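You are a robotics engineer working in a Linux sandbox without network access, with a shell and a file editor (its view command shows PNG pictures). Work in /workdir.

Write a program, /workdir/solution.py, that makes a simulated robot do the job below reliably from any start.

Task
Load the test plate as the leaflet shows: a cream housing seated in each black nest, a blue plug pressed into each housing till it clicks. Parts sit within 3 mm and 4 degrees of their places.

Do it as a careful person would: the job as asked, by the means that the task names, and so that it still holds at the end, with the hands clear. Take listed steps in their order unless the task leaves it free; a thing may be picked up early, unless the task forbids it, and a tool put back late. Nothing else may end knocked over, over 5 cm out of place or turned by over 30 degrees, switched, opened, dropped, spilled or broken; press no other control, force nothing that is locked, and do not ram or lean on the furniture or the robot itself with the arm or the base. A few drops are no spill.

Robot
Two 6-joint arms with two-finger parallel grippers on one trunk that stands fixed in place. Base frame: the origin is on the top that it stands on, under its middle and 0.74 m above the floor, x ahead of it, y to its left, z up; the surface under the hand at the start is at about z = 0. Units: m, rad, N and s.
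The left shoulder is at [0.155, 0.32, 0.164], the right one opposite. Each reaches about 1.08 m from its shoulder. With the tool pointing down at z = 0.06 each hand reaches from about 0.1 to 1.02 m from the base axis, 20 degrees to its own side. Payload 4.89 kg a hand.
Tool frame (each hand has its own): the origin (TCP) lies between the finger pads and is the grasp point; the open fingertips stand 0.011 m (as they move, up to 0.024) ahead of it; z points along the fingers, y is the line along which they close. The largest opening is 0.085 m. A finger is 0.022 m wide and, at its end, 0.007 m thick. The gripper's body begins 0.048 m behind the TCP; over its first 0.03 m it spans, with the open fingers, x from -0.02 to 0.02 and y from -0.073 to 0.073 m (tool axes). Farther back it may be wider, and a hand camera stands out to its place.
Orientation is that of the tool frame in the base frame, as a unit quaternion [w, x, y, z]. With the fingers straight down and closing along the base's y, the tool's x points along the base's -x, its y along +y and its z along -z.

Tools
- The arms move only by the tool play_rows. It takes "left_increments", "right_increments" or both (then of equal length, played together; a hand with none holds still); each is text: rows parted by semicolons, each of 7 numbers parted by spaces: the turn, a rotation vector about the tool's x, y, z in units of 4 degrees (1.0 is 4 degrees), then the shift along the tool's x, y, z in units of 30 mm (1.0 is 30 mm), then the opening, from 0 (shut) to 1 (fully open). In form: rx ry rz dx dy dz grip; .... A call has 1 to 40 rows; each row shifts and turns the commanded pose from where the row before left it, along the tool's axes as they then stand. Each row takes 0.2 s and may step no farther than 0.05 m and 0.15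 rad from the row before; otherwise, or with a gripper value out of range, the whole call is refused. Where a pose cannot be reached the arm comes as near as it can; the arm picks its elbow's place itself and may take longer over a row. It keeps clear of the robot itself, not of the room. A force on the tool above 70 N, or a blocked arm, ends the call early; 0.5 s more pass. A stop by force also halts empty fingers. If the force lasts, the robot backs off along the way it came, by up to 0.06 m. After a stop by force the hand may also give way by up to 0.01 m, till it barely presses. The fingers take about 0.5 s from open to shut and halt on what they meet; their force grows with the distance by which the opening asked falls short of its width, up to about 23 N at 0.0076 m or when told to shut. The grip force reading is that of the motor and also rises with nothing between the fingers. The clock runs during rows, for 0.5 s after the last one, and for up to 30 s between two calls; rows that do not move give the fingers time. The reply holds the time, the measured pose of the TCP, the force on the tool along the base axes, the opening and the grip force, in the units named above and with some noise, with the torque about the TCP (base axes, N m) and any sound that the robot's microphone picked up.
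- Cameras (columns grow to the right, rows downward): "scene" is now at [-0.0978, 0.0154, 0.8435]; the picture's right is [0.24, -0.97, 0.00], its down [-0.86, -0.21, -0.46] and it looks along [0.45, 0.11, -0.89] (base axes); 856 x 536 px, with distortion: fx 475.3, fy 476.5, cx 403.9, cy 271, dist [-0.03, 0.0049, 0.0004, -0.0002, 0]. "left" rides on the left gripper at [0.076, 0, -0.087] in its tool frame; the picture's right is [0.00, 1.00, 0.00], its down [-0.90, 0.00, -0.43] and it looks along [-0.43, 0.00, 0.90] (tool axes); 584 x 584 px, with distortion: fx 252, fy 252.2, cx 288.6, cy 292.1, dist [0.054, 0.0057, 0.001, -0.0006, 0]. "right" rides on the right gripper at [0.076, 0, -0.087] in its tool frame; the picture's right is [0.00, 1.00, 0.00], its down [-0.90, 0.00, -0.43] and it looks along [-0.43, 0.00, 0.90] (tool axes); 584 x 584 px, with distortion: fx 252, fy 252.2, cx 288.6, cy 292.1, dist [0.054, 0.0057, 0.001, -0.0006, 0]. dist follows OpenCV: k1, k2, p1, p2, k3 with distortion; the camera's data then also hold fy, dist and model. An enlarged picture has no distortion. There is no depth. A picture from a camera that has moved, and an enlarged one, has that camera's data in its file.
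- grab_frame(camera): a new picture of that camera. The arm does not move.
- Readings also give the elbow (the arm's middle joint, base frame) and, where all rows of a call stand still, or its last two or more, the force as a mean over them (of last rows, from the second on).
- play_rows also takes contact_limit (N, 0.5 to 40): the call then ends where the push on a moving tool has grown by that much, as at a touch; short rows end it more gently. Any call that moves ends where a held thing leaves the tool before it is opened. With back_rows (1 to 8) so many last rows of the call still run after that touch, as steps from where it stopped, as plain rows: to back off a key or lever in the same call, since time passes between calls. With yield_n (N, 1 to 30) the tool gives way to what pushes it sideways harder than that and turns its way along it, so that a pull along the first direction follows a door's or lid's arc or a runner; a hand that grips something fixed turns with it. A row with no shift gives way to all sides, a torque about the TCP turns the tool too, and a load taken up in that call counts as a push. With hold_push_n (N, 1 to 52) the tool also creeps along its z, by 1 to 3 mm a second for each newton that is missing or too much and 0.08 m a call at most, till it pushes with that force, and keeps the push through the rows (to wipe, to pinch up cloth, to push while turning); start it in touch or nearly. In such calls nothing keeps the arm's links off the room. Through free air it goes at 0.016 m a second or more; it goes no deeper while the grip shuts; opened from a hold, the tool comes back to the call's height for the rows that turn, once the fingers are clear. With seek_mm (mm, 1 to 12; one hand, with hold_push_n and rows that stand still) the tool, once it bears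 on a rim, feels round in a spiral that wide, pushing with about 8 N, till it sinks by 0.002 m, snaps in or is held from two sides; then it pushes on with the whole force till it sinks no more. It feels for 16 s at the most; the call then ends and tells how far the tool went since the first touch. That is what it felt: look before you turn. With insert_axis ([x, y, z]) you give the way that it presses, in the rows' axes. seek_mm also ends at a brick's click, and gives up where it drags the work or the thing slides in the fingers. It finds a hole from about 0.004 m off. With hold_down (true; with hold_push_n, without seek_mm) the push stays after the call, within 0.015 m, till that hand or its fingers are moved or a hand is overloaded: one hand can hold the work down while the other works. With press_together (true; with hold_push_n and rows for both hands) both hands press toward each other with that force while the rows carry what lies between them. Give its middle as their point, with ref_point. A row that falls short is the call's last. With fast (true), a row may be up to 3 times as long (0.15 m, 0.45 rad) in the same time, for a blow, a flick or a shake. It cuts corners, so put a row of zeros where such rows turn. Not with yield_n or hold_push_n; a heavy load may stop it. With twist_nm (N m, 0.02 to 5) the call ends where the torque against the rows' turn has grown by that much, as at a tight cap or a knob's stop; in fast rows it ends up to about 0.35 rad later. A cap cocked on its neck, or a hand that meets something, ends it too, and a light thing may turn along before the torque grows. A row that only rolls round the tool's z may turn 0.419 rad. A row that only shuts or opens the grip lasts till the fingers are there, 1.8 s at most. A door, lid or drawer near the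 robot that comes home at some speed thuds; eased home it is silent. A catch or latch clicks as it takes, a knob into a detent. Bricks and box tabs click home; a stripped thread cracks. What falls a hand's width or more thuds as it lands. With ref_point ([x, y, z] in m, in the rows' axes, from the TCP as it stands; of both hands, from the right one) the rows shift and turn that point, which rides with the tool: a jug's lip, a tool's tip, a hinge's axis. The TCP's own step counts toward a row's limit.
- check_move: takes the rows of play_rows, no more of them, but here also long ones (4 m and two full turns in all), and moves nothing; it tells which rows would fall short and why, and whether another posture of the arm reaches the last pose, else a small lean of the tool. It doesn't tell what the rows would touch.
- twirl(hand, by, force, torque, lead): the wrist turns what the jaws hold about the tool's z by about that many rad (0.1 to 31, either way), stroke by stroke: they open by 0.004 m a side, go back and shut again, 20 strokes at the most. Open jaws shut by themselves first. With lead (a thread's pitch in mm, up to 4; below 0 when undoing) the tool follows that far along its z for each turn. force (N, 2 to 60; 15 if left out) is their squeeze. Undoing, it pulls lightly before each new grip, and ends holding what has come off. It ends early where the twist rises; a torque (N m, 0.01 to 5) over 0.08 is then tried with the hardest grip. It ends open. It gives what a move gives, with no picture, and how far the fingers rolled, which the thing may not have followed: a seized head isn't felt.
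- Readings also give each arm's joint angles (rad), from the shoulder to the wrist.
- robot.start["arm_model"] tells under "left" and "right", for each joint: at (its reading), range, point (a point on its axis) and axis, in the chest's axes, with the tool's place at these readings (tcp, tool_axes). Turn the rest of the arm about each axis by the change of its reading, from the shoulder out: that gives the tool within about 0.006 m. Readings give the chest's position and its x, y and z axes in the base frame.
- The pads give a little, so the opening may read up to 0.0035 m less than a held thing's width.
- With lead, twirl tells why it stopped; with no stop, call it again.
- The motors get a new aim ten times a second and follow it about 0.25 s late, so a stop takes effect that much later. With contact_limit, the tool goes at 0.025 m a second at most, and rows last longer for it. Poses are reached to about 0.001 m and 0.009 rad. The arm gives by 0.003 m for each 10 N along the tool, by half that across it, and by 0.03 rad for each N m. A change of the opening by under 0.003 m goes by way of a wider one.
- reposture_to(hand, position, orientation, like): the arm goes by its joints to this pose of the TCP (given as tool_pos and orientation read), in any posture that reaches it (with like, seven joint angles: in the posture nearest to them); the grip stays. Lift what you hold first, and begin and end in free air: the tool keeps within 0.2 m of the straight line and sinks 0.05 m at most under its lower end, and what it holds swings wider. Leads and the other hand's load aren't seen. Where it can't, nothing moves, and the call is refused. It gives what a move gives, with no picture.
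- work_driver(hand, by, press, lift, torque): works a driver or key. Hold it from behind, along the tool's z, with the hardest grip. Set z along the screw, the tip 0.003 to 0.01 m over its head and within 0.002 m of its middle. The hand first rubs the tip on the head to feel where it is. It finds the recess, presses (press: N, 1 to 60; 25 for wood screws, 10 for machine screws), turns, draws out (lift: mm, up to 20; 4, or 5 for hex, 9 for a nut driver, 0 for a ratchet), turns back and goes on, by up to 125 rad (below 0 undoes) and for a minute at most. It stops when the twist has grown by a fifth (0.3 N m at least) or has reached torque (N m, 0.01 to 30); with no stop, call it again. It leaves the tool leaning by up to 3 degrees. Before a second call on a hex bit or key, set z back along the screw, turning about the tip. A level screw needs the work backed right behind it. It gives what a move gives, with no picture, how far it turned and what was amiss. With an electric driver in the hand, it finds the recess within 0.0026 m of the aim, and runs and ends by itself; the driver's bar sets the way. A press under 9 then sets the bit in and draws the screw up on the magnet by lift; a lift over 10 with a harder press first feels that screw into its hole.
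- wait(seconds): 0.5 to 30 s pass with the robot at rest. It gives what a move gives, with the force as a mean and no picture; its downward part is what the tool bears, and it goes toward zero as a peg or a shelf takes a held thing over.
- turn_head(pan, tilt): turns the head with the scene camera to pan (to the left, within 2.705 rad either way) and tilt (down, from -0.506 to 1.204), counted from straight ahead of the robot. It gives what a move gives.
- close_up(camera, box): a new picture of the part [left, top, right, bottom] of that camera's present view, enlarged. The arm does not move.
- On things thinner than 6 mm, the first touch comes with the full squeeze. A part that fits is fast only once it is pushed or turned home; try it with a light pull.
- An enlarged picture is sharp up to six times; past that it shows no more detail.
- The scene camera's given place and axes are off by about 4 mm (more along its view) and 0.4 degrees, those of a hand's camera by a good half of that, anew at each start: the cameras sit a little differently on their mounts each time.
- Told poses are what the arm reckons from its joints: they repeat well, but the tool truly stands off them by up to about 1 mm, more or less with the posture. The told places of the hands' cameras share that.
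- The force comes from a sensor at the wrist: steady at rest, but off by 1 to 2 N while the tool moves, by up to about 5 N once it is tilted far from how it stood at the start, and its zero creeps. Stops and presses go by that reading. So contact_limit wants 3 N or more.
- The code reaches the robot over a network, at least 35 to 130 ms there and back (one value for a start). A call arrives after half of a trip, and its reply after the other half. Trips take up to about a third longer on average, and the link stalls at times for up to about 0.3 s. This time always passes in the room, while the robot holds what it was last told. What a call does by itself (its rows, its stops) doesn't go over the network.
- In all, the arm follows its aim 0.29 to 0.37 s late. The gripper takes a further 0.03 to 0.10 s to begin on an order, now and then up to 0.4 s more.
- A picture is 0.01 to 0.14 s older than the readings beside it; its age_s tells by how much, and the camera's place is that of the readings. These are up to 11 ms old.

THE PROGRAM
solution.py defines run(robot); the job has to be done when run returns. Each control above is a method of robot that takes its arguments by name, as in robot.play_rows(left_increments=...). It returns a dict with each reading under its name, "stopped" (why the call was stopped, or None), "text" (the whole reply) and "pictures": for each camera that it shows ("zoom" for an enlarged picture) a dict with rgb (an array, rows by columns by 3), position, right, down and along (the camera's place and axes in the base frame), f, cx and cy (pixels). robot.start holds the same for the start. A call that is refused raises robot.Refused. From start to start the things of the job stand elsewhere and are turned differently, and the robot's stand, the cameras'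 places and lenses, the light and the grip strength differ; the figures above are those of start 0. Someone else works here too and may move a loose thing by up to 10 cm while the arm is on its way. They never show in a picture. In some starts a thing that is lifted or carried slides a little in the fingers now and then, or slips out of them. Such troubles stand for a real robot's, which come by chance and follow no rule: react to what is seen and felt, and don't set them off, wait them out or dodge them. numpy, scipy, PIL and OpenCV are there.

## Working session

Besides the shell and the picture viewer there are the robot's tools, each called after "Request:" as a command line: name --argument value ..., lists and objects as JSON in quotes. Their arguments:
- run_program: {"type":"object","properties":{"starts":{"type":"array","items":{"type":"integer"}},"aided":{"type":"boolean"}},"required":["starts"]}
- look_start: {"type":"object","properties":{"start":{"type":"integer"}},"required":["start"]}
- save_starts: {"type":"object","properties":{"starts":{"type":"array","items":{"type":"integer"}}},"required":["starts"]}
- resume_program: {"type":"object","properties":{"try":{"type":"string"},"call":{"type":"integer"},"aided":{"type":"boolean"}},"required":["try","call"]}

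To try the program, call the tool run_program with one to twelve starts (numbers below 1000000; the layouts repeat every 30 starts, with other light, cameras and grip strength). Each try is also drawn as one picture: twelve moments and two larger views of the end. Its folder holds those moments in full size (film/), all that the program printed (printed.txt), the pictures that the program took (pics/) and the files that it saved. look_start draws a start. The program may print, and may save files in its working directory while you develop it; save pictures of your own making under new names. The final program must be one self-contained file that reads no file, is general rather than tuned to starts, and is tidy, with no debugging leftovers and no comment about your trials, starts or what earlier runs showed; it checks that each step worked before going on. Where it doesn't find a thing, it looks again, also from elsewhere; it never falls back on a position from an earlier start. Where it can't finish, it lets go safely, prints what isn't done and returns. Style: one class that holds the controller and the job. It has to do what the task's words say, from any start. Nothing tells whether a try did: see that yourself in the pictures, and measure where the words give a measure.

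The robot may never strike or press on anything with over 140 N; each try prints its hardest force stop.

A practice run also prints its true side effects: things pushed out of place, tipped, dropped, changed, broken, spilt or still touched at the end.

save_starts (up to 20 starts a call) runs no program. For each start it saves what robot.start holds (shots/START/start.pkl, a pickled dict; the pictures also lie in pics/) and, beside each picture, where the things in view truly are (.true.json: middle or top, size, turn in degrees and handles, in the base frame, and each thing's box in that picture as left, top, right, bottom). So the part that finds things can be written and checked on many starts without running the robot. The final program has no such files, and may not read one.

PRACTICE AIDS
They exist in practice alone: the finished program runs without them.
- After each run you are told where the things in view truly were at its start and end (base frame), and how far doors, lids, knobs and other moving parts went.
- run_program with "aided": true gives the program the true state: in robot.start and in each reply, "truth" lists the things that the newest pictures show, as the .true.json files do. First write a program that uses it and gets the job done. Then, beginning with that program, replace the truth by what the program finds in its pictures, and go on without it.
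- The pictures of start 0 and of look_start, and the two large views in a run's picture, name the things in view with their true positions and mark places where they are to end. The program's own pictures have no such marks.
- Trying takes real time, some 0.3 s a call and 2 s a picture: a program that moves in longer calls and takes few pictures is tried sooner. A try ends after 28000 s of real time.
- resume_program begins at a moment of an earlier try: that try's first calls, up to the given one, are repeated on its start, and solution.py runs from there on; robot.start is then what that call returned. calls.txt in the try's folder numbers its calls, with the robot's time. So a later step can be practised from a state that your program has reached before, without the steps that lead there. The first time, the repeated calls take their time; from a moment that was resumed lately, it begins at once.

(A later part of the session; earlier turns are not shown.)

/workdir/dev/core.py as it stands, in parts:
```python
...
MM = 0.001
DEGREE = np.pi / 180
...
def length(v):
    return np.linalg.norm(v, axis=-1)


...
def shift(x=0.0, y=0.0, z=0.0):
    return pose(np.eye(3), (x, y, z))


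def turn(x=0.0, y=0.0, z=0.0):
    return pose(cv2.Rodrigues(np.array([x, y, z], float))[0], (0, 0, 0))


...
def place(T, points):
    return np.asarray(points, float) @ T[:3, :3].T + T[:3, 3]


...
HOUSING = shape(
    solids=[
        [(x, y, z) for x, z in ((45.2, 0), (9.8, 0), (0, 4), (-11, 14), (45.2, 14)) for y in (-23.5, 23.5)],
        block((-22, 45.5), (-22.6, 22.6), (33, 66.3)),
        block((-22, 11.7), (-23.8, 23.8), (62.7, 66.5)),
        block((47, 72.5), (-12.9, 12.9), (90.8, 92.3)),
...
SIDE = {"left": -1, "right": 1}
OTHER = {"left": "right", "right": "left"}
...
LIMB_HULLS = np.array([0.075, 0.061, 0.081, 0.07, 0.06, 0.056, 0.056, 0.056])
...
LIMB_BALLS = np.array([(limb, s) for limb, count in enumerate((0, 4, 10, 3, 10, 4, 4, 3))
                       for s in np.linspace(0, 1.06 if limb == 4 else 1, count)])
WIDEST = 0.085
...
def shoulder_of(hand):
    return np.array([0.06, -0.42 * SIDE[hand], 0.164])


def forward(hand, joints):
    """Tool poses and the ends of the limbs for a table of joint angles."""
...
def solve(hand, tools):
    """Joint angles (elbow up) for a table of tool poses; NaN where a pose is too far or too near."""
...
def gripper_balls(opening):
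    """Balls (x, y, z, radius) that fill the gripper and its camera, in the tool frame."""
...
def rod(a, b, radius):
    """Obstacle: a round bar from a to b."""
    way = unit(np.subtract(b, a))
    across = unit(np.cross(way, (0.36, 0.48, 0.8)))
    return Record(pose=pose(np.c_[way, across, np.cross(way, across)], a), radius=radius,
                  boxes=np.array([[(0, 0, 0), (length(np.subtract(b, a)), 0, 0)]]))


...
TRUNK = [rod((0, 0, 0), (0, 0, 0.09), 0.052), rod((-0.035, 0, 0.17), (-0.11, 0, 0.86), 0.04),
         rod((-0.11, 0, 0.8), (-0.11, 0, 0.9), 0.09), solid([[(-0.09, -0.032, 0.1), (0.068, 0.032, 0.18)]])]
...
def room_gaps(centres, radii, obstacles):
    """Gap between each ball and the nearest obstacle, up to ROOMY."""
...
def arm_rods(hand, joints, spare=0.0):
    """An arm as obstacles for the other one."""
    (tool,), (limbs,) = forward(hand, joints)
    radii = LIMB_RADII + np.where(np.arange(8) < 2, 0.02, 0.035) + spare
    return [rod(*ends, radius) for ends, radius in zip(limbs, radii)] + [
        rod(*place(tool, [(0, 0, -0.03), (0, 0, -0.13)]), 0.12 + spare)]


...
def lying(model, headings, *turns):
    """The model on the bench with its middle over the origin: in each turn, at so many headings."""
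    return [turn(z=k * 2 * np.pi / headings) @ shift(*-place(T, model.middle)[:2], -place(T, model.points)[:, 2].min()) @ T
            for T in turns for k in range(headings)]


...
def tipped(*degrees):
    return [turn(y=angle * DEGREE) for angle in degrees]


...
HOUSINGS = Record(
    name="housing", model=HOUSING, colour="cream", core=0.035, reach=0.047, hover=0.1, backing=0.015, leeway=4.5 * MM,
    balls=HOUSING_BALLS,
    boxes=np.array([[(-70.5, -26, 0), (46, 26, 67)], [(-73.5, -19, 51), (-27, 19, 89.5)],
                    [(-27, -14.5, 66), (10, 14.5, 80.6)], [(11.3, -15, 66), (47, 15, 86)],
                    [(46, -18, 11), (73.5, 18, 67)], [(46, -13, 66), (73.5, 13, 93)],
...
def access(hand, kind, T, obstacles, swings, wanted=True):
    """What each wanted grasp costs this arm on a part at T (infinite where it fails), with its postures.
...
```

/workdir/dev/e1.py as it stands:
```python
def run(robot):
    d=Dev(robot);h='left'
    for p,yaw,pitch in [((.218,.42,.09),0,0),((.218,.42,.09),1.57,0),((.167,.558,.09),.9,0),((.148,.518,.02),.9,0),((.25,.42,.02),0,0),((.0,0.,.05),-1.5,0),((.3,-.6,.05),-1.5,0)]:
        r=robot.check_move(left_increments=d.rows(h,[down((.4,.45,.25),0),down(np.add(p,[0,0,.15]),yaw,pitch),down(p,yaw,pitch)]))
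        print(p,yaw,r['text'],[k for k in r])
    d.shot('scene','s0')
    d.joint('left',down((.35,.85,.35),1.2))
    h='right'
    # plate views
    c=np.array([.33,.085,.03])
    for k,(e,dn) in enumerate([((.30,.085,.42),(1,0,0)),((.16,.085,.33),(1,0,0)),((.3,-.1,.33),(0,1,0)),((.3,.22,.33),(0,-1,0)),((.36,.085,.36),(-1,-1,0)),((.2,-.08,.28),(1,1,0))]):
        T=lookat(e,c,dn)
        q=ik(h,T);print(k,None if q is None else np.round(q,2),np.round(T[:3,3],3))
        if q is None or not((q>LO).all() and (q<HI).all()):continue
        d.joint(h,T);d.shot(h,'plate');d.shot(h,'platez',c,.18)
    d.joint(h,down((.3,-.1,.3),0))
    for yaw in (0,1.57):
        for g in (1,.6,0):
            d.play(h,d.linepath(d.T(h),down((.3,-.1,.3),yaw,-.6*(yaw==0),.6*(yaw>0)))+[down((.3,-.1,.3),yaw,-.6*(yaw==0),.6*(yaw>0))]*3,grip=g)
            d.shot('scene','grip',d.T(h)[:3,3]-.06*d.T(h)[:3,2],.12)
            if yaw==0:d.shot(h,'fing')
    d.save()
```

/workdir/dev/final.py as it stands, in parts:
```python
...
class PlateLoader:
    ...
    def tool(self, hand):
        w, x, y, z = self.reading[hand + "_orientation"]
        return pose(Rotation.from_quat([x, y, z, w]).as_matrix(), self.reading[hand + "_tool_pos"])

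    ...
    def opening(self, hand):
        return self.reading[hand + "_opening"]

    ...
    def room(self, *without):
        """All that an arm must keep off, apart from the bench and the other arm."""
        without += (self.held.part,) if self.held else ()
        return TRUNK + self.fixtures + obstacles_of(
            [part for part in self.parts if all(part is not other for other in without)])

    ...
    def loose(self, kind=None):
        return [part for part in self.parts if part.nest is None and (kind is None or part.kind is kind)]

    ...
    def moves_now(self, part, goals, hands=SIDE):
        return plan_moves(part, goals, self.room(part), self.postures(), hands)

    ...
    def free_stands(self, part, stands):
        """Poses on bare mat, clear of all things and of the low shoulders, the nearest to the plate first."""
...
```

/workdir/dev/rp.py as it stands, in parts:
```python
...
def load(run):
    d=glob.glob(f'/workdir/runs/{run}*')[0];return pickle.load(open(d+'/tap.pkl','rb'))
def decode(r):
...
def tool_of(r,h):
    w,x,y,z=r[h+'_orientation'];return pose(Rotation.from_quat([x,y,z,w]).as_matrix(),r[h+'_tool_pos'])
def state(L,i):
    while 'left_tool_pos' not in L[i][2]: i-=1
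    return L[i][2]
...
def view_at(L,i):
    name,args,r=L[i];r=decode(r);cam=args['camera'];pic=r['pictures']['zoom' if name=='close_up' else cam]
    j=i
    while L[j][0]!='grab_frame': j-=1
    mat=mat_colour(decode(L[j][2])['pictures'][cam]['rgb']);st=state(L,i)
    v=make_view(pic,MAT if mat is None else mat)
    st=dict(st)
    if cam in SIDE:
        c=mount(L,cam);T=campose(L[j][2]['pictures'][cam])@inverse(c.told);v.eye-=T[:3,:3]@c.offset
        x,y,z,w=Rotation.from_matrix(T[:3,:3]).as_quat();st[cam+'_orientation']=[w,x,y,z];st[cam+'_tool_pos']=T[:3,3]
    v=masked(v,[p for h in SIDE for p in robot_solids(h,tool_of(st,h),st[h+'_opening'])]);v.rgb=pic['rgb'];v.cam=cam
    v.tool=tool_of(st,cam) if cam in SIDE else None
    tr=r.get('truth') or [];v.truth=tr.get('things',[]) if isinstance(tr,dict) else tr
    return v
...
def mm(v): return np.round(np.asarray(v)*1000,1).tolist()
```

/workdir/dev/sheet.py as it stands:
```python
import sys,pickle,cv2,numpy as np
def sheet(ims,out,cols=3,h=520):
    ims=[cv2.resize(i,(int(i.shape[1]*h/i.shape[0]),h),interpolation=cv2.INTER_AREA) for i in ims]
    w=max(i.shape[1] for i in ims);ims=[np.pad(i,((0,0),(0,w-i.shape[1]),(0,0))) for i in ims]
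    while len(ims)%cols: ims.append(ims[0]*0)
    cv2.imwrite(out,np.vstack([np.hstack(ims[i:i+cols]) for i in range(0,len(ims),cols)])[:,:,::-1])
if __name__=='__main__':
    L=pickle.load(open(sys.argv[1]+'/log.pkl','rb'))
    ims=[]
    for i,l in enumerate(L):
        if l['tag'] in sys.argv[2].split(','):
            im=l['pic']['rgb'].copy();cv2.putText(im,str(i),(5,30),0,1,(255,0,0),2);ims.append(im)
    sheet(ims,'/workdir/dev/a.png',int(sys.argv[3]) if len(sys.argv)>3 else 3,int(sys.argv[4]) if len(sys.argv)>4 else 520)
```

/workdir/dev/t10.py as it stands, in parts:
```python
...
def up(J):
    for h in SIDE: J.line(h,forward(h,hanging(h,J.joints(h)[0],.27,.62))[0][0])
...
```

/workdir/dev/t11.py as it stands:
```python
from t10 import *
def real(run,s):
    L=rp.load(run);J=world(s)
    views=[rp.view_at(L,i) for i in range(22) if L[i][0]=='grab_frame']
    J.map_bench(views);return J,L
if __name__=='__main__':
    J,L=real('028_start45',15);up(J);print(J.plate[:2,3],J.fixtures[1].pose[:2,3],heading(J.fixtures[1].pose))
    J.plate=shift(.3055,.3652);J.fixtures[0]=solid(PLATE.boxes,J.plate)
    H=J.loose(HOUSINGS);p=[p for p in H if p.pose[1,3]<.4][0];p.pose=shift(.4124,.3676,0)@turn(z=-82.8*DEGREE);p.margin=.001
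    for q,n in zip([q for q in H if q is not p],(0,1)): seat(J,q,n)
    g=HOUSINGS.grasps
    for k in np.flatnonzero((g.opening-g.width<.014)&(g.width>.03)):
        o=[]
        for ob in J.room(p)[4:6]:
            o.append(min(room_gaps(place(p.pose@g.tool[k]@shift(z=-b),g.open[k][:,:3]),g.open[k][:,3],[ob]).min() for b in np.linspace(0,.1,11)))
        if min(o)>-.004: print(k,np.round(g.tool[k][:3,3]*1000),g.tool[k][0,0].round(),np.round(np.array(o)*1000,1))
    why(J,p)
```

View /tmp/s.png

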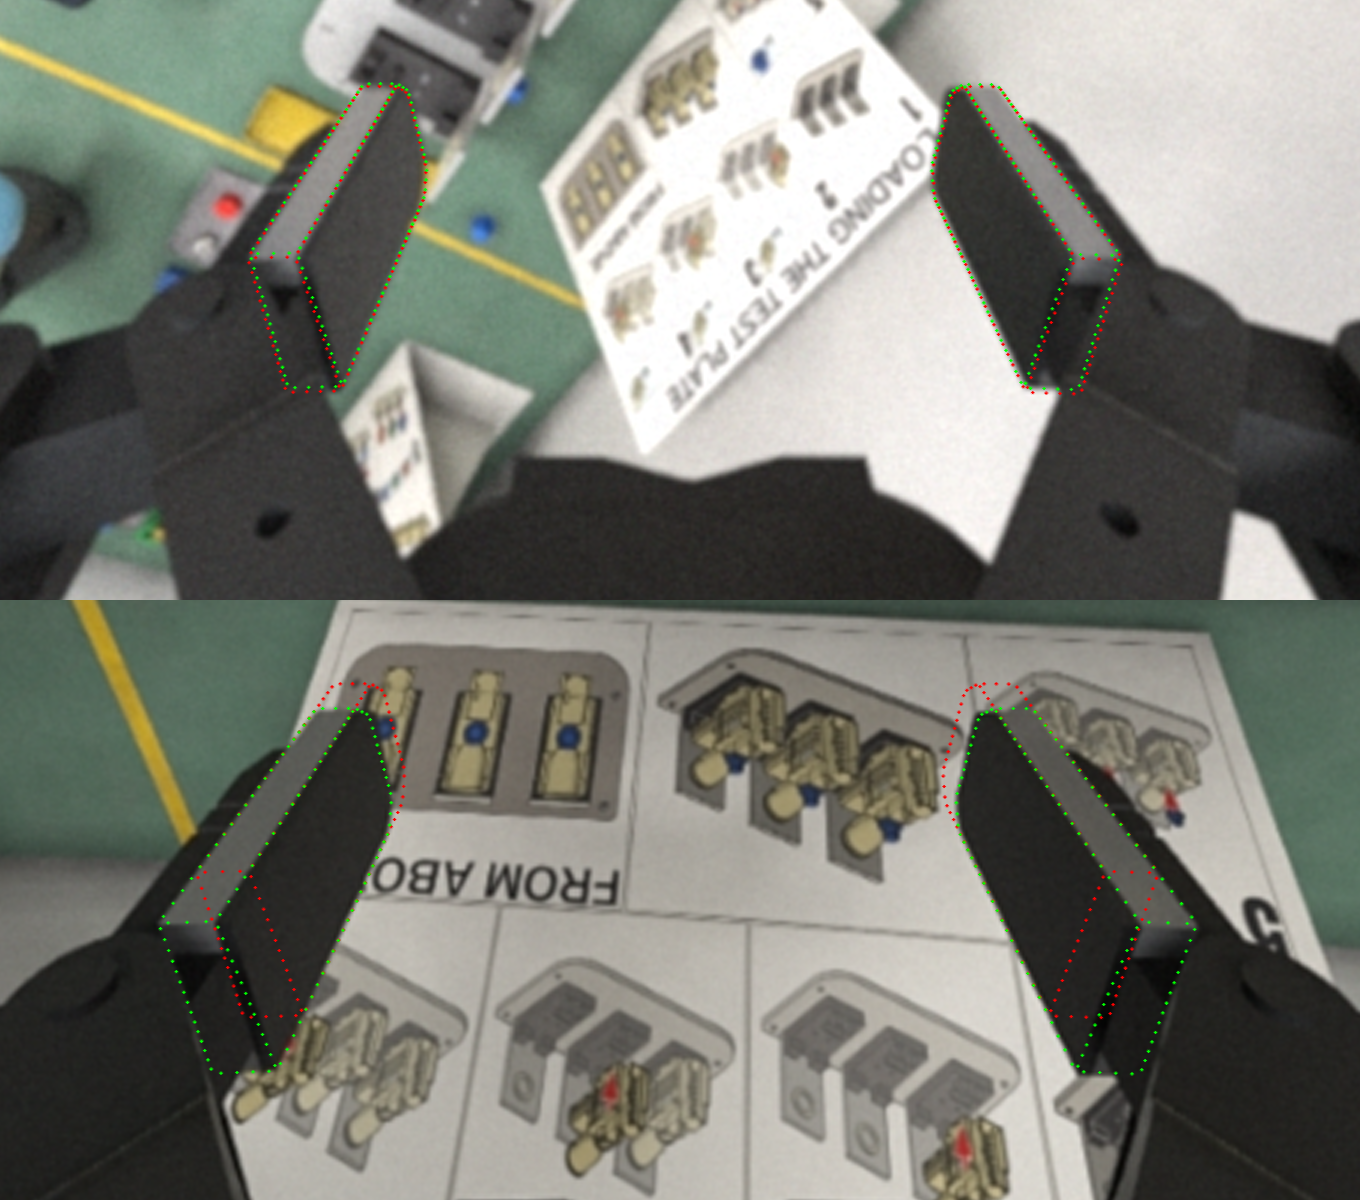

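```bash
cd /workdir/dev; cat > x.py <<'EOF'
from rp import *
for run,I in (('029_start55',(101,102,103,111,112,113)),('029_start71',(121,122,123,135,136,145,146,155,156))):
    L=load(run)
    for i in I:
        n,a,r=L[i]
        if n!='play_rows': continue
        rows=np.array([[float(v) for v in x.split()] for x in a['right_increments'].split(';')]);T=tool_of(state(L,i-1),'right')
        for q in rows: T=T@shift(*q[3:6]*.03)@turn(*q[:3]*4*DEGREE)
        print(run,i,len(rows),mm(T[:3,3]),mm((tool_of(r,'right')-T)[:3,3]),r['stopped'],np.round(r['left_joint angles'],2).tolist() if i in (102,112,122,156) else '',[l[:150] for l in r['text'].split('\n') if ':' not in l[:25] or 'short' in l][:3])
EOF
python x.py
```

```text
029_start55 101 2 [161.6, 320.7, 118.6] [-0.0, -0.1, -0.5] None  ["right joints allow a turn about the tool's z of: [3.316, -2.618]"]
029_start55 102 9 [161.6, 335.9, 40.1] [0.3, -5.9, 32.0] None [2.4, -0.24, 0.0, 0.99, 0.76, 1.57, 0.0] ["right hand out of reach, approached as far as the arm can: row 6 (row 6: the arm would meet the robot's body; short by 0.01 m and 0.0 rad)", "right joints allow a turn about the tool's z of: [0.0, -1.92]"]
029_start55 103 2 [161.9, 330.0, 72.1] [0.0, 0.0, -0.1] None  ["right joints allow a turn about the tool's z of: [1.745, -2.618]"]
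029_start55 111 2 [174.2, 325.6, 118.6] [-0.2, 0.4, 0.6] None  ["right joints allow a turn about the tool's z of: [4.189, -1.745]"]
029_start55 112 10 [163.4, 336.4, 40.1] [0.7, -0.8, -0.5] None [2.4, -0.24, 0.0, 0.99, 0.76, 1.57, 0.0] ["right joints allow a turn about the tool's z of: [0.524, -1.047]"]
029_start55 113 2 [164.1, 335.6, 39.6] [0.0, 0.0, 0.1] None  ["right joints allow a turn about the tool's z of: [0.524, -1.047]"]
029_start71 121 4 [16.8, 278.4, 114.9] [-0.6, -0.0, 0.4] None  ["right joints allow a turn about the tool's z of: [2.269, -3.665]"]
029_start71 122 10 [38.1, 299.5, 40.7] [-9.8, -9.5, 33.8] None [2.39, -0.24, 0.0, 0.99, 0.76, 1.57, -0.01] ["right hand out of reach, approached as far as the arm can: row 6 (row 6: the arm would meet the robot's body; short by 0.009 m and 0.0 rad)", "right joints allow a turn about the tool's z of: [0.0, -1.396]"]
029_start71 123 2 [28.3, 290.0, 74.5] [0.0, 0.0, 0.0] None  ["right joints allow a turn about the tool's z of: [2.269, -3.665]"]
029_start71 135 2 [58.5, 278.3, 117.6] [0.5, -0.0, 0.1] None  ["right joints allow a turn about the tool's z of: [4.014, -1.92]"]
029_start71 136 10 [45.7, 295.9, 40.6] [4.1, -5.6, 25.7] None  ["right hand out of reach, approached as far as the arm can: row 7 (row 7: the arm would meet the robot's body; short by 0.009 m and 0.0 rad)", "right joints allow a turn about the tool's z of: [1.396, 0.0]"]
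029_start71 145 3 [20.7, 282.8, 117.3] [-0.4, -0.0, -0.2] None  ["right joints allow a turn about the tool's z of: [2.269, -3.665]"]
029_start71 146 9 [37.4, 298.6, 40.6] [-8.1, -7.6, 37.4] None  ["right hand out of reach, approached as far as the arm can: row 5 (row 5: the arm would meet the robot's body; short by 0.009 m and 0.0 rad)", "right joints allow a turn about the tool's z of: [0.0, -1.396]"]
029_start71 155 3 [39.1, 273.3, 117.4] [-0.4, 0.7, -0.3] None  ["right joints allow a turn about the tool's z of: [3.142, -2.793]"]
029_start71 156 9 [40.9, 295.7, 40.6] [0.1, -0.8, 0.5] None [2.39, -0.24, 0.0, 0.99, 0.76, 1.57, -0.01] ["right joints allow a turn about the tool's z of: [0.524, -0.524]"]
```

```bash
cd /workdir/dev; cat > x.py <<'EOF'
from rp import *
import os
names='base shoulder upper elbow fore w1 w2 w3 hand'.split()
def report(L,i,h,T,tag):
    r=L[i][2];o=OTHER[h];rods=arm_rods(o,solve(o,tool_of(r,o))[0])
    q=solve(h,T);tools,limbs=forward(h,q);B=gripper_balls(r[h+'_opening']);limb,share=LIMB_BALLS[:,0].astype(int),LIMB_BALLS[:,1:]
    arm=(limbs[:,limb,0]*(1-share)+limbs[:,limb,1]*share)[0];out=[]
    for k,ob in list(enumerate(rods))+[('T%d'%k,t) for k,t in enumerate(TRUNK)]:
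        g=room_gaps(place(T,B[:,:3]),B[:,3],[ob]);a=room_gaps(arm,LIMB_HULLS[limb],[ob])
        nm=names[k] if isinstance(k,int) else k
        if g.min()<.025: out.append(f"{nm}~ball{mm(B[g.argmin(),:3])}:{g.min()*1000:.0f}")
        if a.min()<.025: out.append(f"{nm}~{names[limb[a.argmin()]]}:{a.min()*1000:.0f}")
    print(tag,i,h,out)
for d in sorted(glob.glob('/workdir/runs/02[5-9]*')):
    if not os.path.exists(d+'/tap.pkl'): continue
    L=pickle.load(open(d+'/tap.pkl','rb'))
    for i,(n,a,r) in enumerate(L):
        if n=='play_rows' and 'would meet' in r['text']:
            h='left' if 'left_increments' in a else 'right';report(L,i,h,tool_of(r,h),os.path.basename(d))
L=load('029_start71');report(L,156,'right',tool_of(L[156][2],'right'),'ok')
L=load('029_start55');report(L,112,'right',tool_of(L[112][2],'right'),'ok')
EOF
python x.py
```

```text
025_start41 116 left ['w1~upper:-43', 'w2~upper:-54', 'hand~upper:-26']
025_start41 120 right ['upper~ball[81.0, 0.0, -98.0]:13', 'upper~w2:-39', 'elbow~w2:23', 'T1~upper:15']
025_start41 123 right ['upper~ball[81.0, 0.0, -98.0]:13', 'upper~w2:-39', 'elbow~w2:23', 'T1~upper:15']
025_start41 125 right ['upper~ball[81.0, 0.0, -98.0]:11', 'upper~w2:-40', 'elbow~w2:21', 'T1~upper:15']
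025_start41 127 left ['w1~upper:-41', 'w2~upper:-53', 'hand~upper:-25']
025_start41 129 right ['upper~ball[81.0, 0.0, -98.0]:11', 'upper~w2:-39', 'elbow~w2:19', 'T1~upper:16']
025_start41 132 right ['upper~ball[81.0, 0.0, -98.0]:10', 'upper~w2:-39', 'elbow~w2:19', 'T1~upper:16']
025_start41 134 right ['upper~ball[81.0, 0.0, -98.0]:10', 'upper~w2:-39', 'elbow~w2:19', 'T1~upper:16']
025_start41 135 left ['w1~upper:-41', 'w2~upper:-53', 'hand~upper:-25']
025_start41 138 right ['upper~ball[81.0, 0.0, -98.0]:10', 'upper~w2:-39', 'elbow~w2:19', 'T1~upper:16']
025_start41 140 right ['upper~ball[81.0, 0.0, -98.0]:10', 'upper~w2:-39', 'elbow~w2:19', 'T1~upper:16']
025_start41 141 right ['upper~ball[81.0, 0.0, -98.0]:10', 'upper~w2:-39', 'elbow~w2:19', 'T1~upper:16']
025_start41 142 left ['w1~upper:-41', 'w2~upper:-53', 'hand~upper:-25']
025_start41 145 right ['upper~ball[81.0, 0.0, -98.0]:-7', 'upper~w2:2', 'elbow~w3:6']
025_start41 147 right ['upper~ball[81.0, 0.0, -98.0]:-7', 'upper~w2:2', 'elbow~w3:5']
025_start41 148 left ['w1~upper:6', 'w2~upper:-13', 'w3~upper:-11', 'hand~upper:-36']
025_start41 150 right ['upper~ball[81.0, 0.0, -98.0]:-5', 'upper~w2:4', 'elbow~w3:5']
025_start41 151 left ['w1~upper:7', 'w2~upper:-11', 'w3~upper:-8', 'hand~upper:-34']
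025_start41 152 right ['upper~ball[81.0, 0.0, -98.0]:-5', 'upper~w2:4', 'elbow~w3:5']
025_start41 153 left ['w1~upper:7', 'w2~upper:-11', 'w3~upper:-8', 'hand~upper:-34']
025_start41 154 right ['upper~ball[81.0, 0.0, -98.0]:-5', 'upper~w2:4', 'elbow~w3:5']
025_start41 155 right ['upper~ball[81.0, 0.0, -98.0]:-5', 'upper~w2:4', 'elbow~w3:5']
025_start41 157 right ['upper~ball[81.0, 0.0, -98.0]:-5', 'upper~w2:4', 'elbow~w3:5']
025_start41 159 left ['w1~upper:7', 'w2~upper:-11', 'w3~upper:-8', 'hand~upper:-34']
025_start41 161 right ['upper~ball[81.0, 0.0, -98.0]:-6', 'upper~w2:3', 'elbow~w3:4']
025_start41 162 right ['upper~ball[81.0, 0.0, -98.0]:-6', 'upper~w2:3', 'elbow~w3:4']
025_start45 22 right ['upper~ball[81.0, 0.0, -98.0]:2', 'elbow~ball[81.0, 0.0, -98.0]:21']
025_start45 23 right ['upper~ball[81.0, 0.0, -98.0]:2', 'elbow~ball[81.0, 0.0, -98.0]:21']
025_start45 24 right ['upper~ball[81.0, 0.0, -98.0]:2', 'elbow~ball[81.0, 0.0, -98.0]:21']
025_start45 25 right ['upper~ball[81.0, 0.0, -98.0]:2', 'elbow~ball[81.0, 0.0, -98.0]:21']
025_start45 26 right ['upper~ball[81.0, 0.0, -98.0]:2', 'elbow~ball[81.0, 0.0, -98.0]:21']
025_start45 27 right ['upper~ball[81.0, 0.0, -98.0]:2', 'elbow~ball[81.0, 0.0, -98.0]:21']
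025_start45 28 right ['upper~ball[81.0, 0.0, -98.0]:2', 'elbow~ball[81.0, 0.0, -98.0]:21']
025_start45 29 right ['upper~ball[81.0, 0.0, -98.0]:2', 'elbow~ball[81.0, 0.0, -98.0]:21']
025_start45 30 right ['upper~ball[81.0, 0.0, -98.0]:2', 'elbow~ball[81.0, 0.0, -98.0]:21']
025_start45 31 right ['upper~ball[81.0, 0.0, -98.0]:2', 'elbow~ball[81.0, 0.0, -98.0]:21']
025_start45 32 right ['upper~ball[81.0, 0.0, -98.0]:2', 'elbow~ball[81.0, 0.0, -98.0]:21']
025_start45 33 right ['upper~ball[81.0, 0.0, -98.0]:2', 'elbow~ball[81.0, 0.0, -98.0]:21']
025_start45 34 right ['upper~ball[81.0, 0.0, -98.0]:2', 'elbow~ball[81.0, 0.0, -98.0]:21']
025_start45 35 right ['upper~ball[81.0, 0.0, -98.0]:2', 'elbow~ball[81.0, 0.0, -98.0]:21']
025_start45 36 right ['upper~ball[81.0, 0.0, -98.0]:2', 'elbow~ball[81.0, 0.0, -98.0]:21']
025_start45 37 right ['upper~ball[81.0, 0.0, -98.0]:2', 'elbow~ball[81.0, 0.0, -98.0]:21']
025_start45 38 right ['upper~ball[81.0, 0.0, -98.0]:2', 'elbow~ball[81.0, 0.0, -98.0]:21']
025_start45 39 right ['upper~ball[81.0, 0.0, -98.0]:2', 'elbow~ball[81.0, 0.0, -98.0]:21']
025_start45 40 right ['upper~ball[81.0, 0.0, -98.0]:2', 'elbow~ball[81.0, 0.0, -98.0]:21']
025_start45 41 right ['upper~ball[81.0, 0.0, -98.0]:2', 'elbow~ball[81.0, 0.0, -98.0]:21']
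025_start45 42 right ['upper~ball[81.0, 0.0, -98.0]:2', 'elbow~ball[81.0, 0.0, -98.0]:21']
025_start45 43 right ['upper~ball[81.0, 0.0, -98.0]:2', 'elbow~ball[81.0, 0.0, -98.0]:21']
025_start45 44 right ['upper~ball[81.0, 0.0, -98.0]:2', 'elbow~ball[81.0, 0.0, -98.0]:21']
025_start45 45 right ['upper~ball[81.0, 0.0, -98.0]:2', 'elbow~ball[81.0, 0.0, -98.0]:21']
025_start45 46 right ['upper~ball[81.0, 0.0, -98.0]:2', 'elbow~ball[81.0, 0.0, -98.0]:21']
025_start45 47 right ['upper~ball[81.0, 0.0, -98.0]:2', 'elbow~ball[81.0, 0.0, -98.0]:21']
025_start45 48 right ['upper~ball[81.0, 0.0, -98.0]:2', 'elbow~ball[81.0, 0.0, -98.0]:21']
025_start45 49 right ['upper~ball[81.0, 0.0, -98.0]:2', 'elbow~ball[81.0, 0.0, -98.0]:21']
025_start45 50 right ['upper~ball[81.0, 0.0, -98.0]:2', 'elbow~ball[81.0, 0.0, -98.0]:21']
025_start45 51 right ['upper~ball[81.0, 0.0, -98.0]:2', 'elbow~ball[81.0, 0.0, -98.0]:21']
025_start45 52 right ['upper~ball[81.0, 0.0, -98.0]:2', 'elbow~ball[81.0, 0.0, -98.0]:21']
029_start55 102 right ['base~ball[-44.0, 8.0, -94.0]:15']
029_start71 122 right ['T1~w2:25']
029_start71 136 right ['base~ball[-6.0, -46.5, -26.0]:13']
029_start71 146 right ['base~ball[-44.0, 8.0, -94.0]:16']
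ok 156 right ['base~ball[-44.0, -8.0, -94.0]:11']
ok 112 right ['base~ball[-44.0, 8.0, -94.0]:9']
```

```bash
cd /workdir/dev; cat > x.py <<'EOF'
from rp import *
import os
def rep(tag,T,o,op):
    s=shoulder_of(o);out=[]
    for z in (0,-.04,-.08,-.12):
        p=place(T,(0,0,z));d=np.r_[s[:2]-p[:2],0];l=d@T[:3,:3];out.append(f"z{p[2]*1000:.0f} d{length(d)*1000:.0f}")
    print(tag,out,'dir',round(np.arctan2(l[1],l[0])/DEGREE),'open',op,'gapfull',mm(room_gaps(place(T,gripper_balls(WIDEST)[:,:3]),gripper_balls(WIDEST)[:,3],[rod(s*(1,1,0),s,.08)]).min()))
for d in sorted(glob.glob('/workdir/runs/0[12]*')):
    if not os.path.exists(d+'/tap.pkl'): continue
    L=pickle.load(open(d+'/tap.pkl','rb'));last=-9
    for i,(n,a,r) in enumerate(L):
        if n=='play_rows' and 'left_tool_pos' in r:
            h='left' if 'left_increments' in a else 'right';T=tool_of(r,h)
            for o in SIDE:
              if length(T[:2,3]-shoulder_of(o)[:2])<.165 and T[2,3]<.1 and i>last+2:
                rep(os.path.basename(d)+f' {i} {h} {o} '+('STOP' if 'would meet' in r['text'] else 'ok'),T,o,r[h+'_opening']);last=i
EOF
python x.py
```

```text
019_start31 39 right left ok ['z65 d158', 'z105 d158', 'z145 d158', 'z185 d158'] dir 94 open 0.0785 gapfull 2.4
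019_start31 45 right left ok ['z91 d158', 'z131 d158', 'z171 d158', 'z211 d158'] dir 95 open 0.0488 gapfull 2.7
019_start31 58 right left STOP ['z70 d156', 'z108 d156', 'z147 d156', 'z185 d157'] dir 97 open 0.0785 gapfull 0.9
019_start31 80 right left ok ['z96 d157', 'z135 d156', 'z173 d157', 'z211 d158'] dir 97 open 0.0488 gapfull 1.3
019_start31 89 right left ok ['z78 d155', 'z116 d155', 'z154 d156', 'z193 d158'] dir 102 open 0.0785 gapfull -0.0
020_start35 133 right left ok ['z42 d154', 'z81 d156', 'z121 d160', 'z160 d163'] dir 119 open 0.0447 gapfull 7.1
024_start35 143 right left ok ['z44 d154', 'z84 d154', 'z124 d154', 'z164 d155'] dir -161 open 0.0452 gapfull 11.5
024_start41 228 right left ok ['z44 d126', 'z81 d139', 'z119 d151', 'z157 d164'] dir 168 open 0.0454 gapfull 14.5
024_start43 28 right left ok ['z66 d162', 'z106 d163', 'z146 d163', 'z186 d164'] dir -103 open 0.078 gapfull 8.0
025_start43 28 right left ok ['z66 d161', 'z106 d162', 'z146 d163', 'z185 d164'] dir -103 open 0.078 gapfull 7.6
028_start47 144 right left ok ['z40 d154', 'z80 d161', 'z119 d169', 'z158 d176'] dir -179 open 0.0452 gapfull 29.2
028_start59 85 left left ok ['z41 d138', 'z75 d158', 'z108 d178', 'z142 d199'] dir -20 open 0.0451 gapfull 22.8
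029_start55 102 right left STOP ['z72 d136', 'z111 d141', 'z151 d146', 'z190 d152'] dir 137 open 0.0452 gapfull 9.2
029_start55 112 right left ok ['z40 d134', 'z79 d142', 'z118 d149', 'z157 d157'] dir 175 open 0.0447 gapfull 9.3
029_start71 122 right left STOP ['z74 d134', 'z112 d147', 'z149 d160', 'z186 d174'] dir 155 open 0.0453 gapfull 23.2
029_start71 136 right left STOP ['z66 d130', 'z105 d139', 'z143 d147', 'z182 d156'] dir -137 open 0.045 gapfull 6.9
029_start71 146 right left STOP ['z78 d133', 'z116 d142', 'z155 d152', 'z193 d163'] dir 154 open 0.045 gapfull 17.5
029_start71 156 right left ok ['z41 d127', 'z79 d138', 'z118 d149', 'z156 d160'] dir -172 open 0.045 gapfull 11.1
```

```bash
cd /workdir/dev; cat > x.py <<'EOF'
import rp
from rp import *
rp.__dict__['ROOMY']=.2
names='base shoulder upper elbow fore w1 w2 w3 hand'.split()
for run,i in (('029_start55',102),('029_start71',122),('029_start71',136),('029_start71',146),('029_start55',112),('029_start71',156),('024_start41',228)):
    L=load(run);r=L[i][2];h='right';o='left';T=tool_of(r,h)
    rods=arm_rods(o,solve(o,tool_of(r,o))[0]);q=solve(h,T);tools,limbs=forward(h,q);limb,share=LIMB_BALLS[:,0].astype(int),LIMB_BALLS[:,1:]
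    arm=(limbs[:,limb,0]*(1-share)+limbs[:,limb,1]*share)[0];out=[];B=gripper_balls(.045)
    for k,ob in list(enumerate(rods))+[('T%d'%k,t) for k,t in enumerate(TRUNK)]:
        a=room_gaps(arm,LIMB_HULLS[limb],[ob]);nm=names[k] if isinstance(k,int) else k
        if a.min()<.08: out.append(f"{nm}~{names[limb[a.argmin()]]}:{a.min()*1000:.0f}")
        g=room_gaps(place(T,B[:,:3]),B[:,3],[ob])
        if g.min()<.06: out.append(f"{nm}~{mm(B[g.argmin(),:3])}:{g.min()*1000:.0f}")
    print(run,i,q[0].round(2),out)
EOF
python x.py
```

```text
029_start55 102 [ 1.24  0.68  1.44  2.3   1.51 -0.33] ['base~w3:38', 'base~[-44.0, 8.0, -94.0]:15', 'shoulder~[-44.0, 8.0, -94.0]:52', 'T1~elbow:34']
029_start71 122 [1.51 0.6  1.65 2.54 1.83 0.69] ['base~w3:68', 'base~[-7.5, 26.1, 18.4]:26', 'shoulder~[-44.0, 8.0, -94.0]:50', 'T1~w2:25', 'T3~w2:68']
029_start71 136 [ 1.32  0.58  1.64  2.4   1.36 -1.01] ['base~w3:44', 'base~[-6.0, -46.5, -26.0]:13', 'shoulder~[-44.0, -8.0, -94.0]:44', 'T1~elbow:54']
029_start71 146 [1.49 0.59 1.6  2.41 1.76 0.69] ['base~w3:55', 'base~[-44.0, 8.0, -94.0]:16', 'shoulder~[-44.0, 8.0, -94.0]:42', 'T1~w2:41']
029_start55 112 [ 1.2   0.75  1.37  2.2   1.39 -1.15] ['base~w3:36', 'base~[-44.0, 8.0, -94.0]:9', 'shoulder~w3:78', 'shoulder~[-44.0, 8.0, -94.0]:49', 'T1~elbow:26']
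029_start71 156 [ 1.4   0.62  1.69  2.59  1.54 -0.17] ['base~w3:45', 'base~[-44.0, -8.0, -94.0]:11', 'shoulder~w3:75', 'shoulder~[-44.0, 8.0, -94.0]:40', 'T1~w2:41', 'T3~w2:54']
024_start41 228 [1.43 0.62 1.7  2.65 1.62 0.24] ['base~w3:51', 'base~[-44.0, 8.0, -94.0]:14', 'shoulder~w3:47', 'shoulder~[-44.0, 8.0, -94.0]:12', 'upper~w3:60', 'upper~[-6.0, 60.3, -71.5]:31', 'T1~w2:30', 'T3~w2:47']
```

```bash
cd /workdir/dev; cat > x.py <<'EOF'
from rp import *
C=[]
for run,i in (('029_start55',102),('029_start71',122),('029_start71',136),('029_start71',146),('019_start31',58),('029_start55',112),('029_start71',156),('024_start41',228),('019_start31',39),('019_start31',89),('020_start35',133)):
    L=load(run);r=L[i][2];T=tool_of(r,'right');stop='would meet' in r['text']
    C.append((T@shift(z=.005*stop),stop))
s=shoulder_of('left');res=[]
for a,b,z0,z1,top in itertools.product((11,20,30,38,44,55),(30,40,50,60,73),(25,10,0,-20,-48),(-78,-110),(.06,.1,.2)):
    P=np.array([(x,y,z) for x in np.linspace(-a,a,5) for y in np.linspace(-b,b,7) for z in np.linspace(z0,z1,6)])*MM
    g=np.array([room_gaps(place(T,P),0.07,[rod(s*(1,1,0),(*s[:2],top),0)]).min() for T,_ in C]);st=np.array([c[1] for c in C])
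    res.append((g[~st].min()-g[st].max(),a,b,z0,z1,top,mm(g)))
for r in sorted(res)[::-1][:8]: print(r)
EOF
python x.py
```

```text
(np.float64(0.0), 44, 50, -48, -78, 0.06, [28.1, 30.0, 26.6, 30.0, 30.0, 30.0, 30.0, 30.0, 30.0, 30.0, 30.0])
(np.float64(0.0), 44, 50, -48, -110, 0.06, [28.1, 30.0, 26.6, 30.0, 30.0, 30.0, 30.0, 30.0, 30.0, 30.0, 30.0])
(np.float64(0.0), 44, 40, -48, -78, 0.06, [30.0, 30.0, 30.0, 30.0, 30.0, 30.0, 30.0, 30.0, 30.0, 30.0, 30.0])
(np.float64(0.0), 44, 40, -48, -110, 0.06, [30.0, 30.0, 30.0, 30.0, 30.0, 30.0, 30.0, 30.0, 30.0, 30.0, 30.0])
(np.float64(0.0), 44, 30, -48, -78, 0.06, [30.0, 30.0, 30.0, 30.0, 30.0, 30.0, 30.0, 30.0, 30.0, 30.0, 30.0])
(np.float64(0.0), 44, 30, -48, -110, 0.06, [30.0, 30.0, 30.0, 30.0, 30.0, 30.0, 30.0, 30.0, 30.0, 30.0, 30.0])
(np.float64(0.0), 38, 50, -48, -78, 0.06, [30.0, 30.0, 28.9, 30.0, 30.0, 30.0, 30.0, 30.0, 30.0, 30.0, 30.0])
(np.float64(0.0), 38, 50, -48, -110, 0.06, [30.0, 30.0, 28.9, 30.0, 30.0, 30.0, 30.0, 30.0, 30.0, 30.0, 30.0])
```

```bash
cd /workdir/dev; grep -h "MOVE" ../runs/027*/notes.txt | cut -c1-150; cat > x.py <<'EOF'
from t11 import *
J,L=real('029_start49',19);up(J);H=J.loose(HOUSINGS);p=H[1]
g=HOUSINGS.grasps
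print('grasps',len(g.cost))
for k in range(0,len(g.cost)):
    T=g.tool[k]
    if T[1,1]>.9 and g.opening[k]-g.width[k]>.02: print(k,mm(T[:3,3]),round(np.arctan2(-T[0,2],-T[2,2])/DEGREE),end=' | ')
print()
for yaw in (36,):
  p.pose=shift(.1011,.7226)@turn(z=yaw*DEGREE)@lying(HOUSING,1,*tipped(90))[0];p.margin=.001
  for number,stands in enumerate(HOUSINGS.stands):
    G=J.free_stands(p,stands);M=J.moves_now(p,G)
    print(yaw,number,len(G),[(m.hand,round(m.cost,2),m.first,mm(m.goal[:2,3])) for m in M[:4]])
  a=access('left',HOUSINGS,p.pose,J.room(p),(-3,3));print(np.flatnonzero(np.isfinite(a.cost)))
  print(np.flatnonzero(np.min([access('left',HOUSINGS,shift(.4,.75)@T,TRUNK,(-3,3)).cost for T in HOUSINGS.stands[0]],0)<9))
EOF
python x.py
```

```text
[27 t267] MOVE right housing [152.4, 104.9] > None [176.9, -43.1] cost 3.32 lean 30 g73 8.6s
[45 t321] MOVE right housing [179.2, -47.8] > None [160.0, -100.0] cost 3.83 lean 30 g104 7.6s
[62 t369] MOVE right housing [346.7, 64.2] > 1 [335.5, 64.0] cost 0.28 lean 9 g4 3.2s
[79 t415] MOVE right housing [160.7, -93.7] > 2 [335.7, -46.3] cost 0.24 lean 1 g4 1.9s
[96 t450] MOVE right plug [464.0, -114.8] > 0 [339.6, 174.5] cost 0.27 lean 3 g5 1.4s
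[116 t486] MOVE right plug [384.7, -175.1] > 1 [340.1, 63.9] cost 0.28 lean 1 g455 1.6s
[135 t520] MOVE left plug [245.0, -155.7] > 2 [340.0, -46.6] cost 0.30 lean 1 g455 0.5s
grasps 165Traceback (most recent call last):
  File "/workdir/dev/x.py", line 7, in <module>
    if T[1,1]>.9 and g.opening[k]-g.width[k]>.02: print(k,mm(T[:3,3]),round(np.arctan2(-T[0,2],-T[2,2])/DEGREE),end=' | ')
                                                          ^^
NameError: name 'mm' is not defined. Did you mean: 'MM'?
```

```bash
cd /workdir/dev; echo "from rp import mm" >> t11.py; grep -h "again\|held" ../runs/027*/notes.txt | head -8 | cut -c1-150; python x.py
```

```text
[24 t258] again housing[334.7, 174.4, 82.6] y179.6 t0.3 | err[-0.3, -1.6, -0.4] y-180.0 t0 ([0.36], [0.4, 0.4, 0.36])
[27 t267] again housing[338.9, 63.9, 86.7] y-179.8 t8.5 | err[4.9, -1.1, 3.7] y-180.0 t0 ([0.4], [])
[32 t289] again housing[100.2, 117.1, 23.7] y-104.6 t90.5 | err[1.2, -0.9, -1.3] y-104.0 t93 ([0.38], [0.38, 0.38, 0.22])
[39 t309] held housing[141.4, -78.8, 113.9] y123.6 t90.1 | err[-0.6, 0.2, 0.9] y125.0 t90 0.64 moved [-0.3, -1.5, -1.3] [ 0.5 -0.6  0.1]
[45 t321] again housing[140.2, -82.4, 75.3] y-34.7 t90.3 | err[1.2, 0.6, 1.3] y-137.0 t90 ([0.43], [])
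[49 t339] again housing[139.3, -83.4, 74.6] y89.4 t90.2 | err[0.3, -0.4, 0.6] y-137.0 t90 ([0.41], [])
[56 t356] held housing[160.3, -115.4, 105.7] y-89.7 t0.7 | err[0.3, -0.4, -1.3] y-90.0 t1 0.72 moved [-0.9, -1.0, 1.7] [0.3 0.3 0.7]
[62 t369] again housing[160.0, -94.2, 54.4] y-90.1 t0.9 | err[1.0, 5.8, 2.4] y-90.0 t0 ([0.36], [0.36, 0.36, 0.22])
grasps 165
0 [6.0, 0.0, 55.0] 0 | 1 [-8.0, 0.0, 55.0] 0 | 2 [20.0, 0.0, 55.0] 0 | 8 [-4.6, 0.0, 54.5] 15 | 9 [9.4, 0.0, 64.5] 15 | 10 [-8.6, 0.0, 66.5] 15 | 16 [-5.5, 0.0, 65.2] 30 | 17 [36.5, 0.0, 63.2] 30 | 20 [41.2, 0.0, 58.5] 60 | 21 [47.2, 0.0, 46.5] 60 | 24 [42.5, 0.0, 55.4] 75 | 25 [48.5, 0.0, 43.4] 75 | 28 [43.0, 0.0, 52.0] 90 | 29 [49.0, 0.0, 40.0] 90 | 32 [48.5, 0.0, 36.6] 105 | 34 [47.2, 0.0, 33.5] 120 | 36 [45.2, 0.0, 30.8] 135 | 37 [19.2, 0.0, 16.8] 135 | 40 [42.5, 0.0, 28.8] 150 | 41 [16.5, 0.0, 14.8] 150 | 42 [-28.5, 0.0, 14.8] 150 | 46 [39.4, 0.0, 27.5] 165 | 47 [13.4, 0.0, 13.5] 165 | 48 [-31.6, 0.0, 13.5] 165 | 54 [6.0, 0.0, 29.0] 180 | 55 [-8.0, 0.0, 29.0] 180 | 56 [20.0, 0.0, 29.0] 180 | 62 [2.6, 0.0, 29.5] -165 | 63 [-11.4, 0.0, 29.5] -165 | 64 [32.6, 0.0, 27.5] -165 | 70 [3.5, 0.0, 14.8] -150 | 71 [-41.5, 0.0, 14.8] -150 | 72 [-56.5, 0.0, 14.8] -150 | 78 [0.8, 0.0, 16.8] -135 | 79 [-44.2, 0.0, 16.8] -135 | 80 [-59.2, 0.0, 16.8] -135 | 86 [-61.2, 0.0, 19.5] -120 | 90 [-62.5, 0.0, 22.6] -105 | 94 [-63.0, 0.0, 26.0] -90 | 98 [-62.5, 0.0, 29.4] -75 | 102 [-61.2, 0.0, 32.5] -60 | 108 [23.5, 0.0, 63.2] -30 | 113 [16.6, 0.0, 54.5] -15 | 114 [2.6, 0.0, 64.5] -15 | 115 [-15.4, 0.0, 66.5] -15 | 
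36 0 66 [('left', np.float64(3.63), np.int64(104), [60.0, 720.0]), ('left', np.float64(3.63), np.int64(104), [80.0, 720.0]), ('left', np.float64(3.64), np.int64(104), [80.0, 800.0]), ('left', np.float64(3.64), np.int64(104), [0.0, 720.0])]
36 1 54 [('left', np.float64(0.65), np.int64(97), [63.1, 683.1]), ('left', np.float64(0.65), np.int64(97), [23.1, 743.1]), ('left', np.float64(0.66), np.int64(97), [-16.9, 683.1]), ('left', np.float64(0.69), np.int64(97), [47.8, 800.0])]
36 2 40 [('left', np.float64(2.95), np.int64(85), [20.0, 832.2]), ('left', np.float64(2.95), np.int64(85), [60.0, 772.2]), ('left', np.float64(3.1), np.int64(85), [20.0, 832.2]), ('left', np.float64(3.1), np.int64(85), [20.0, 832.2])]
[ 77  85  89  90  91  92  93  94  95  96  97  98  99 100 101 102 103 104
 105]
[  0   1   2   4   5   6   8   9  10  12  13  14  16  17  18  19  20  21
  22  23 104 108 110 111 113 114 115 117 118 119 121 122 123 124 125 126
 127 128 129 130 131 132 133 134 135 136 137 138 139 140 141 142 143 144
 145 146 147 148 149 150 151 152 153 154 155 156 157 158 159 160 161 162
 163 164]
```

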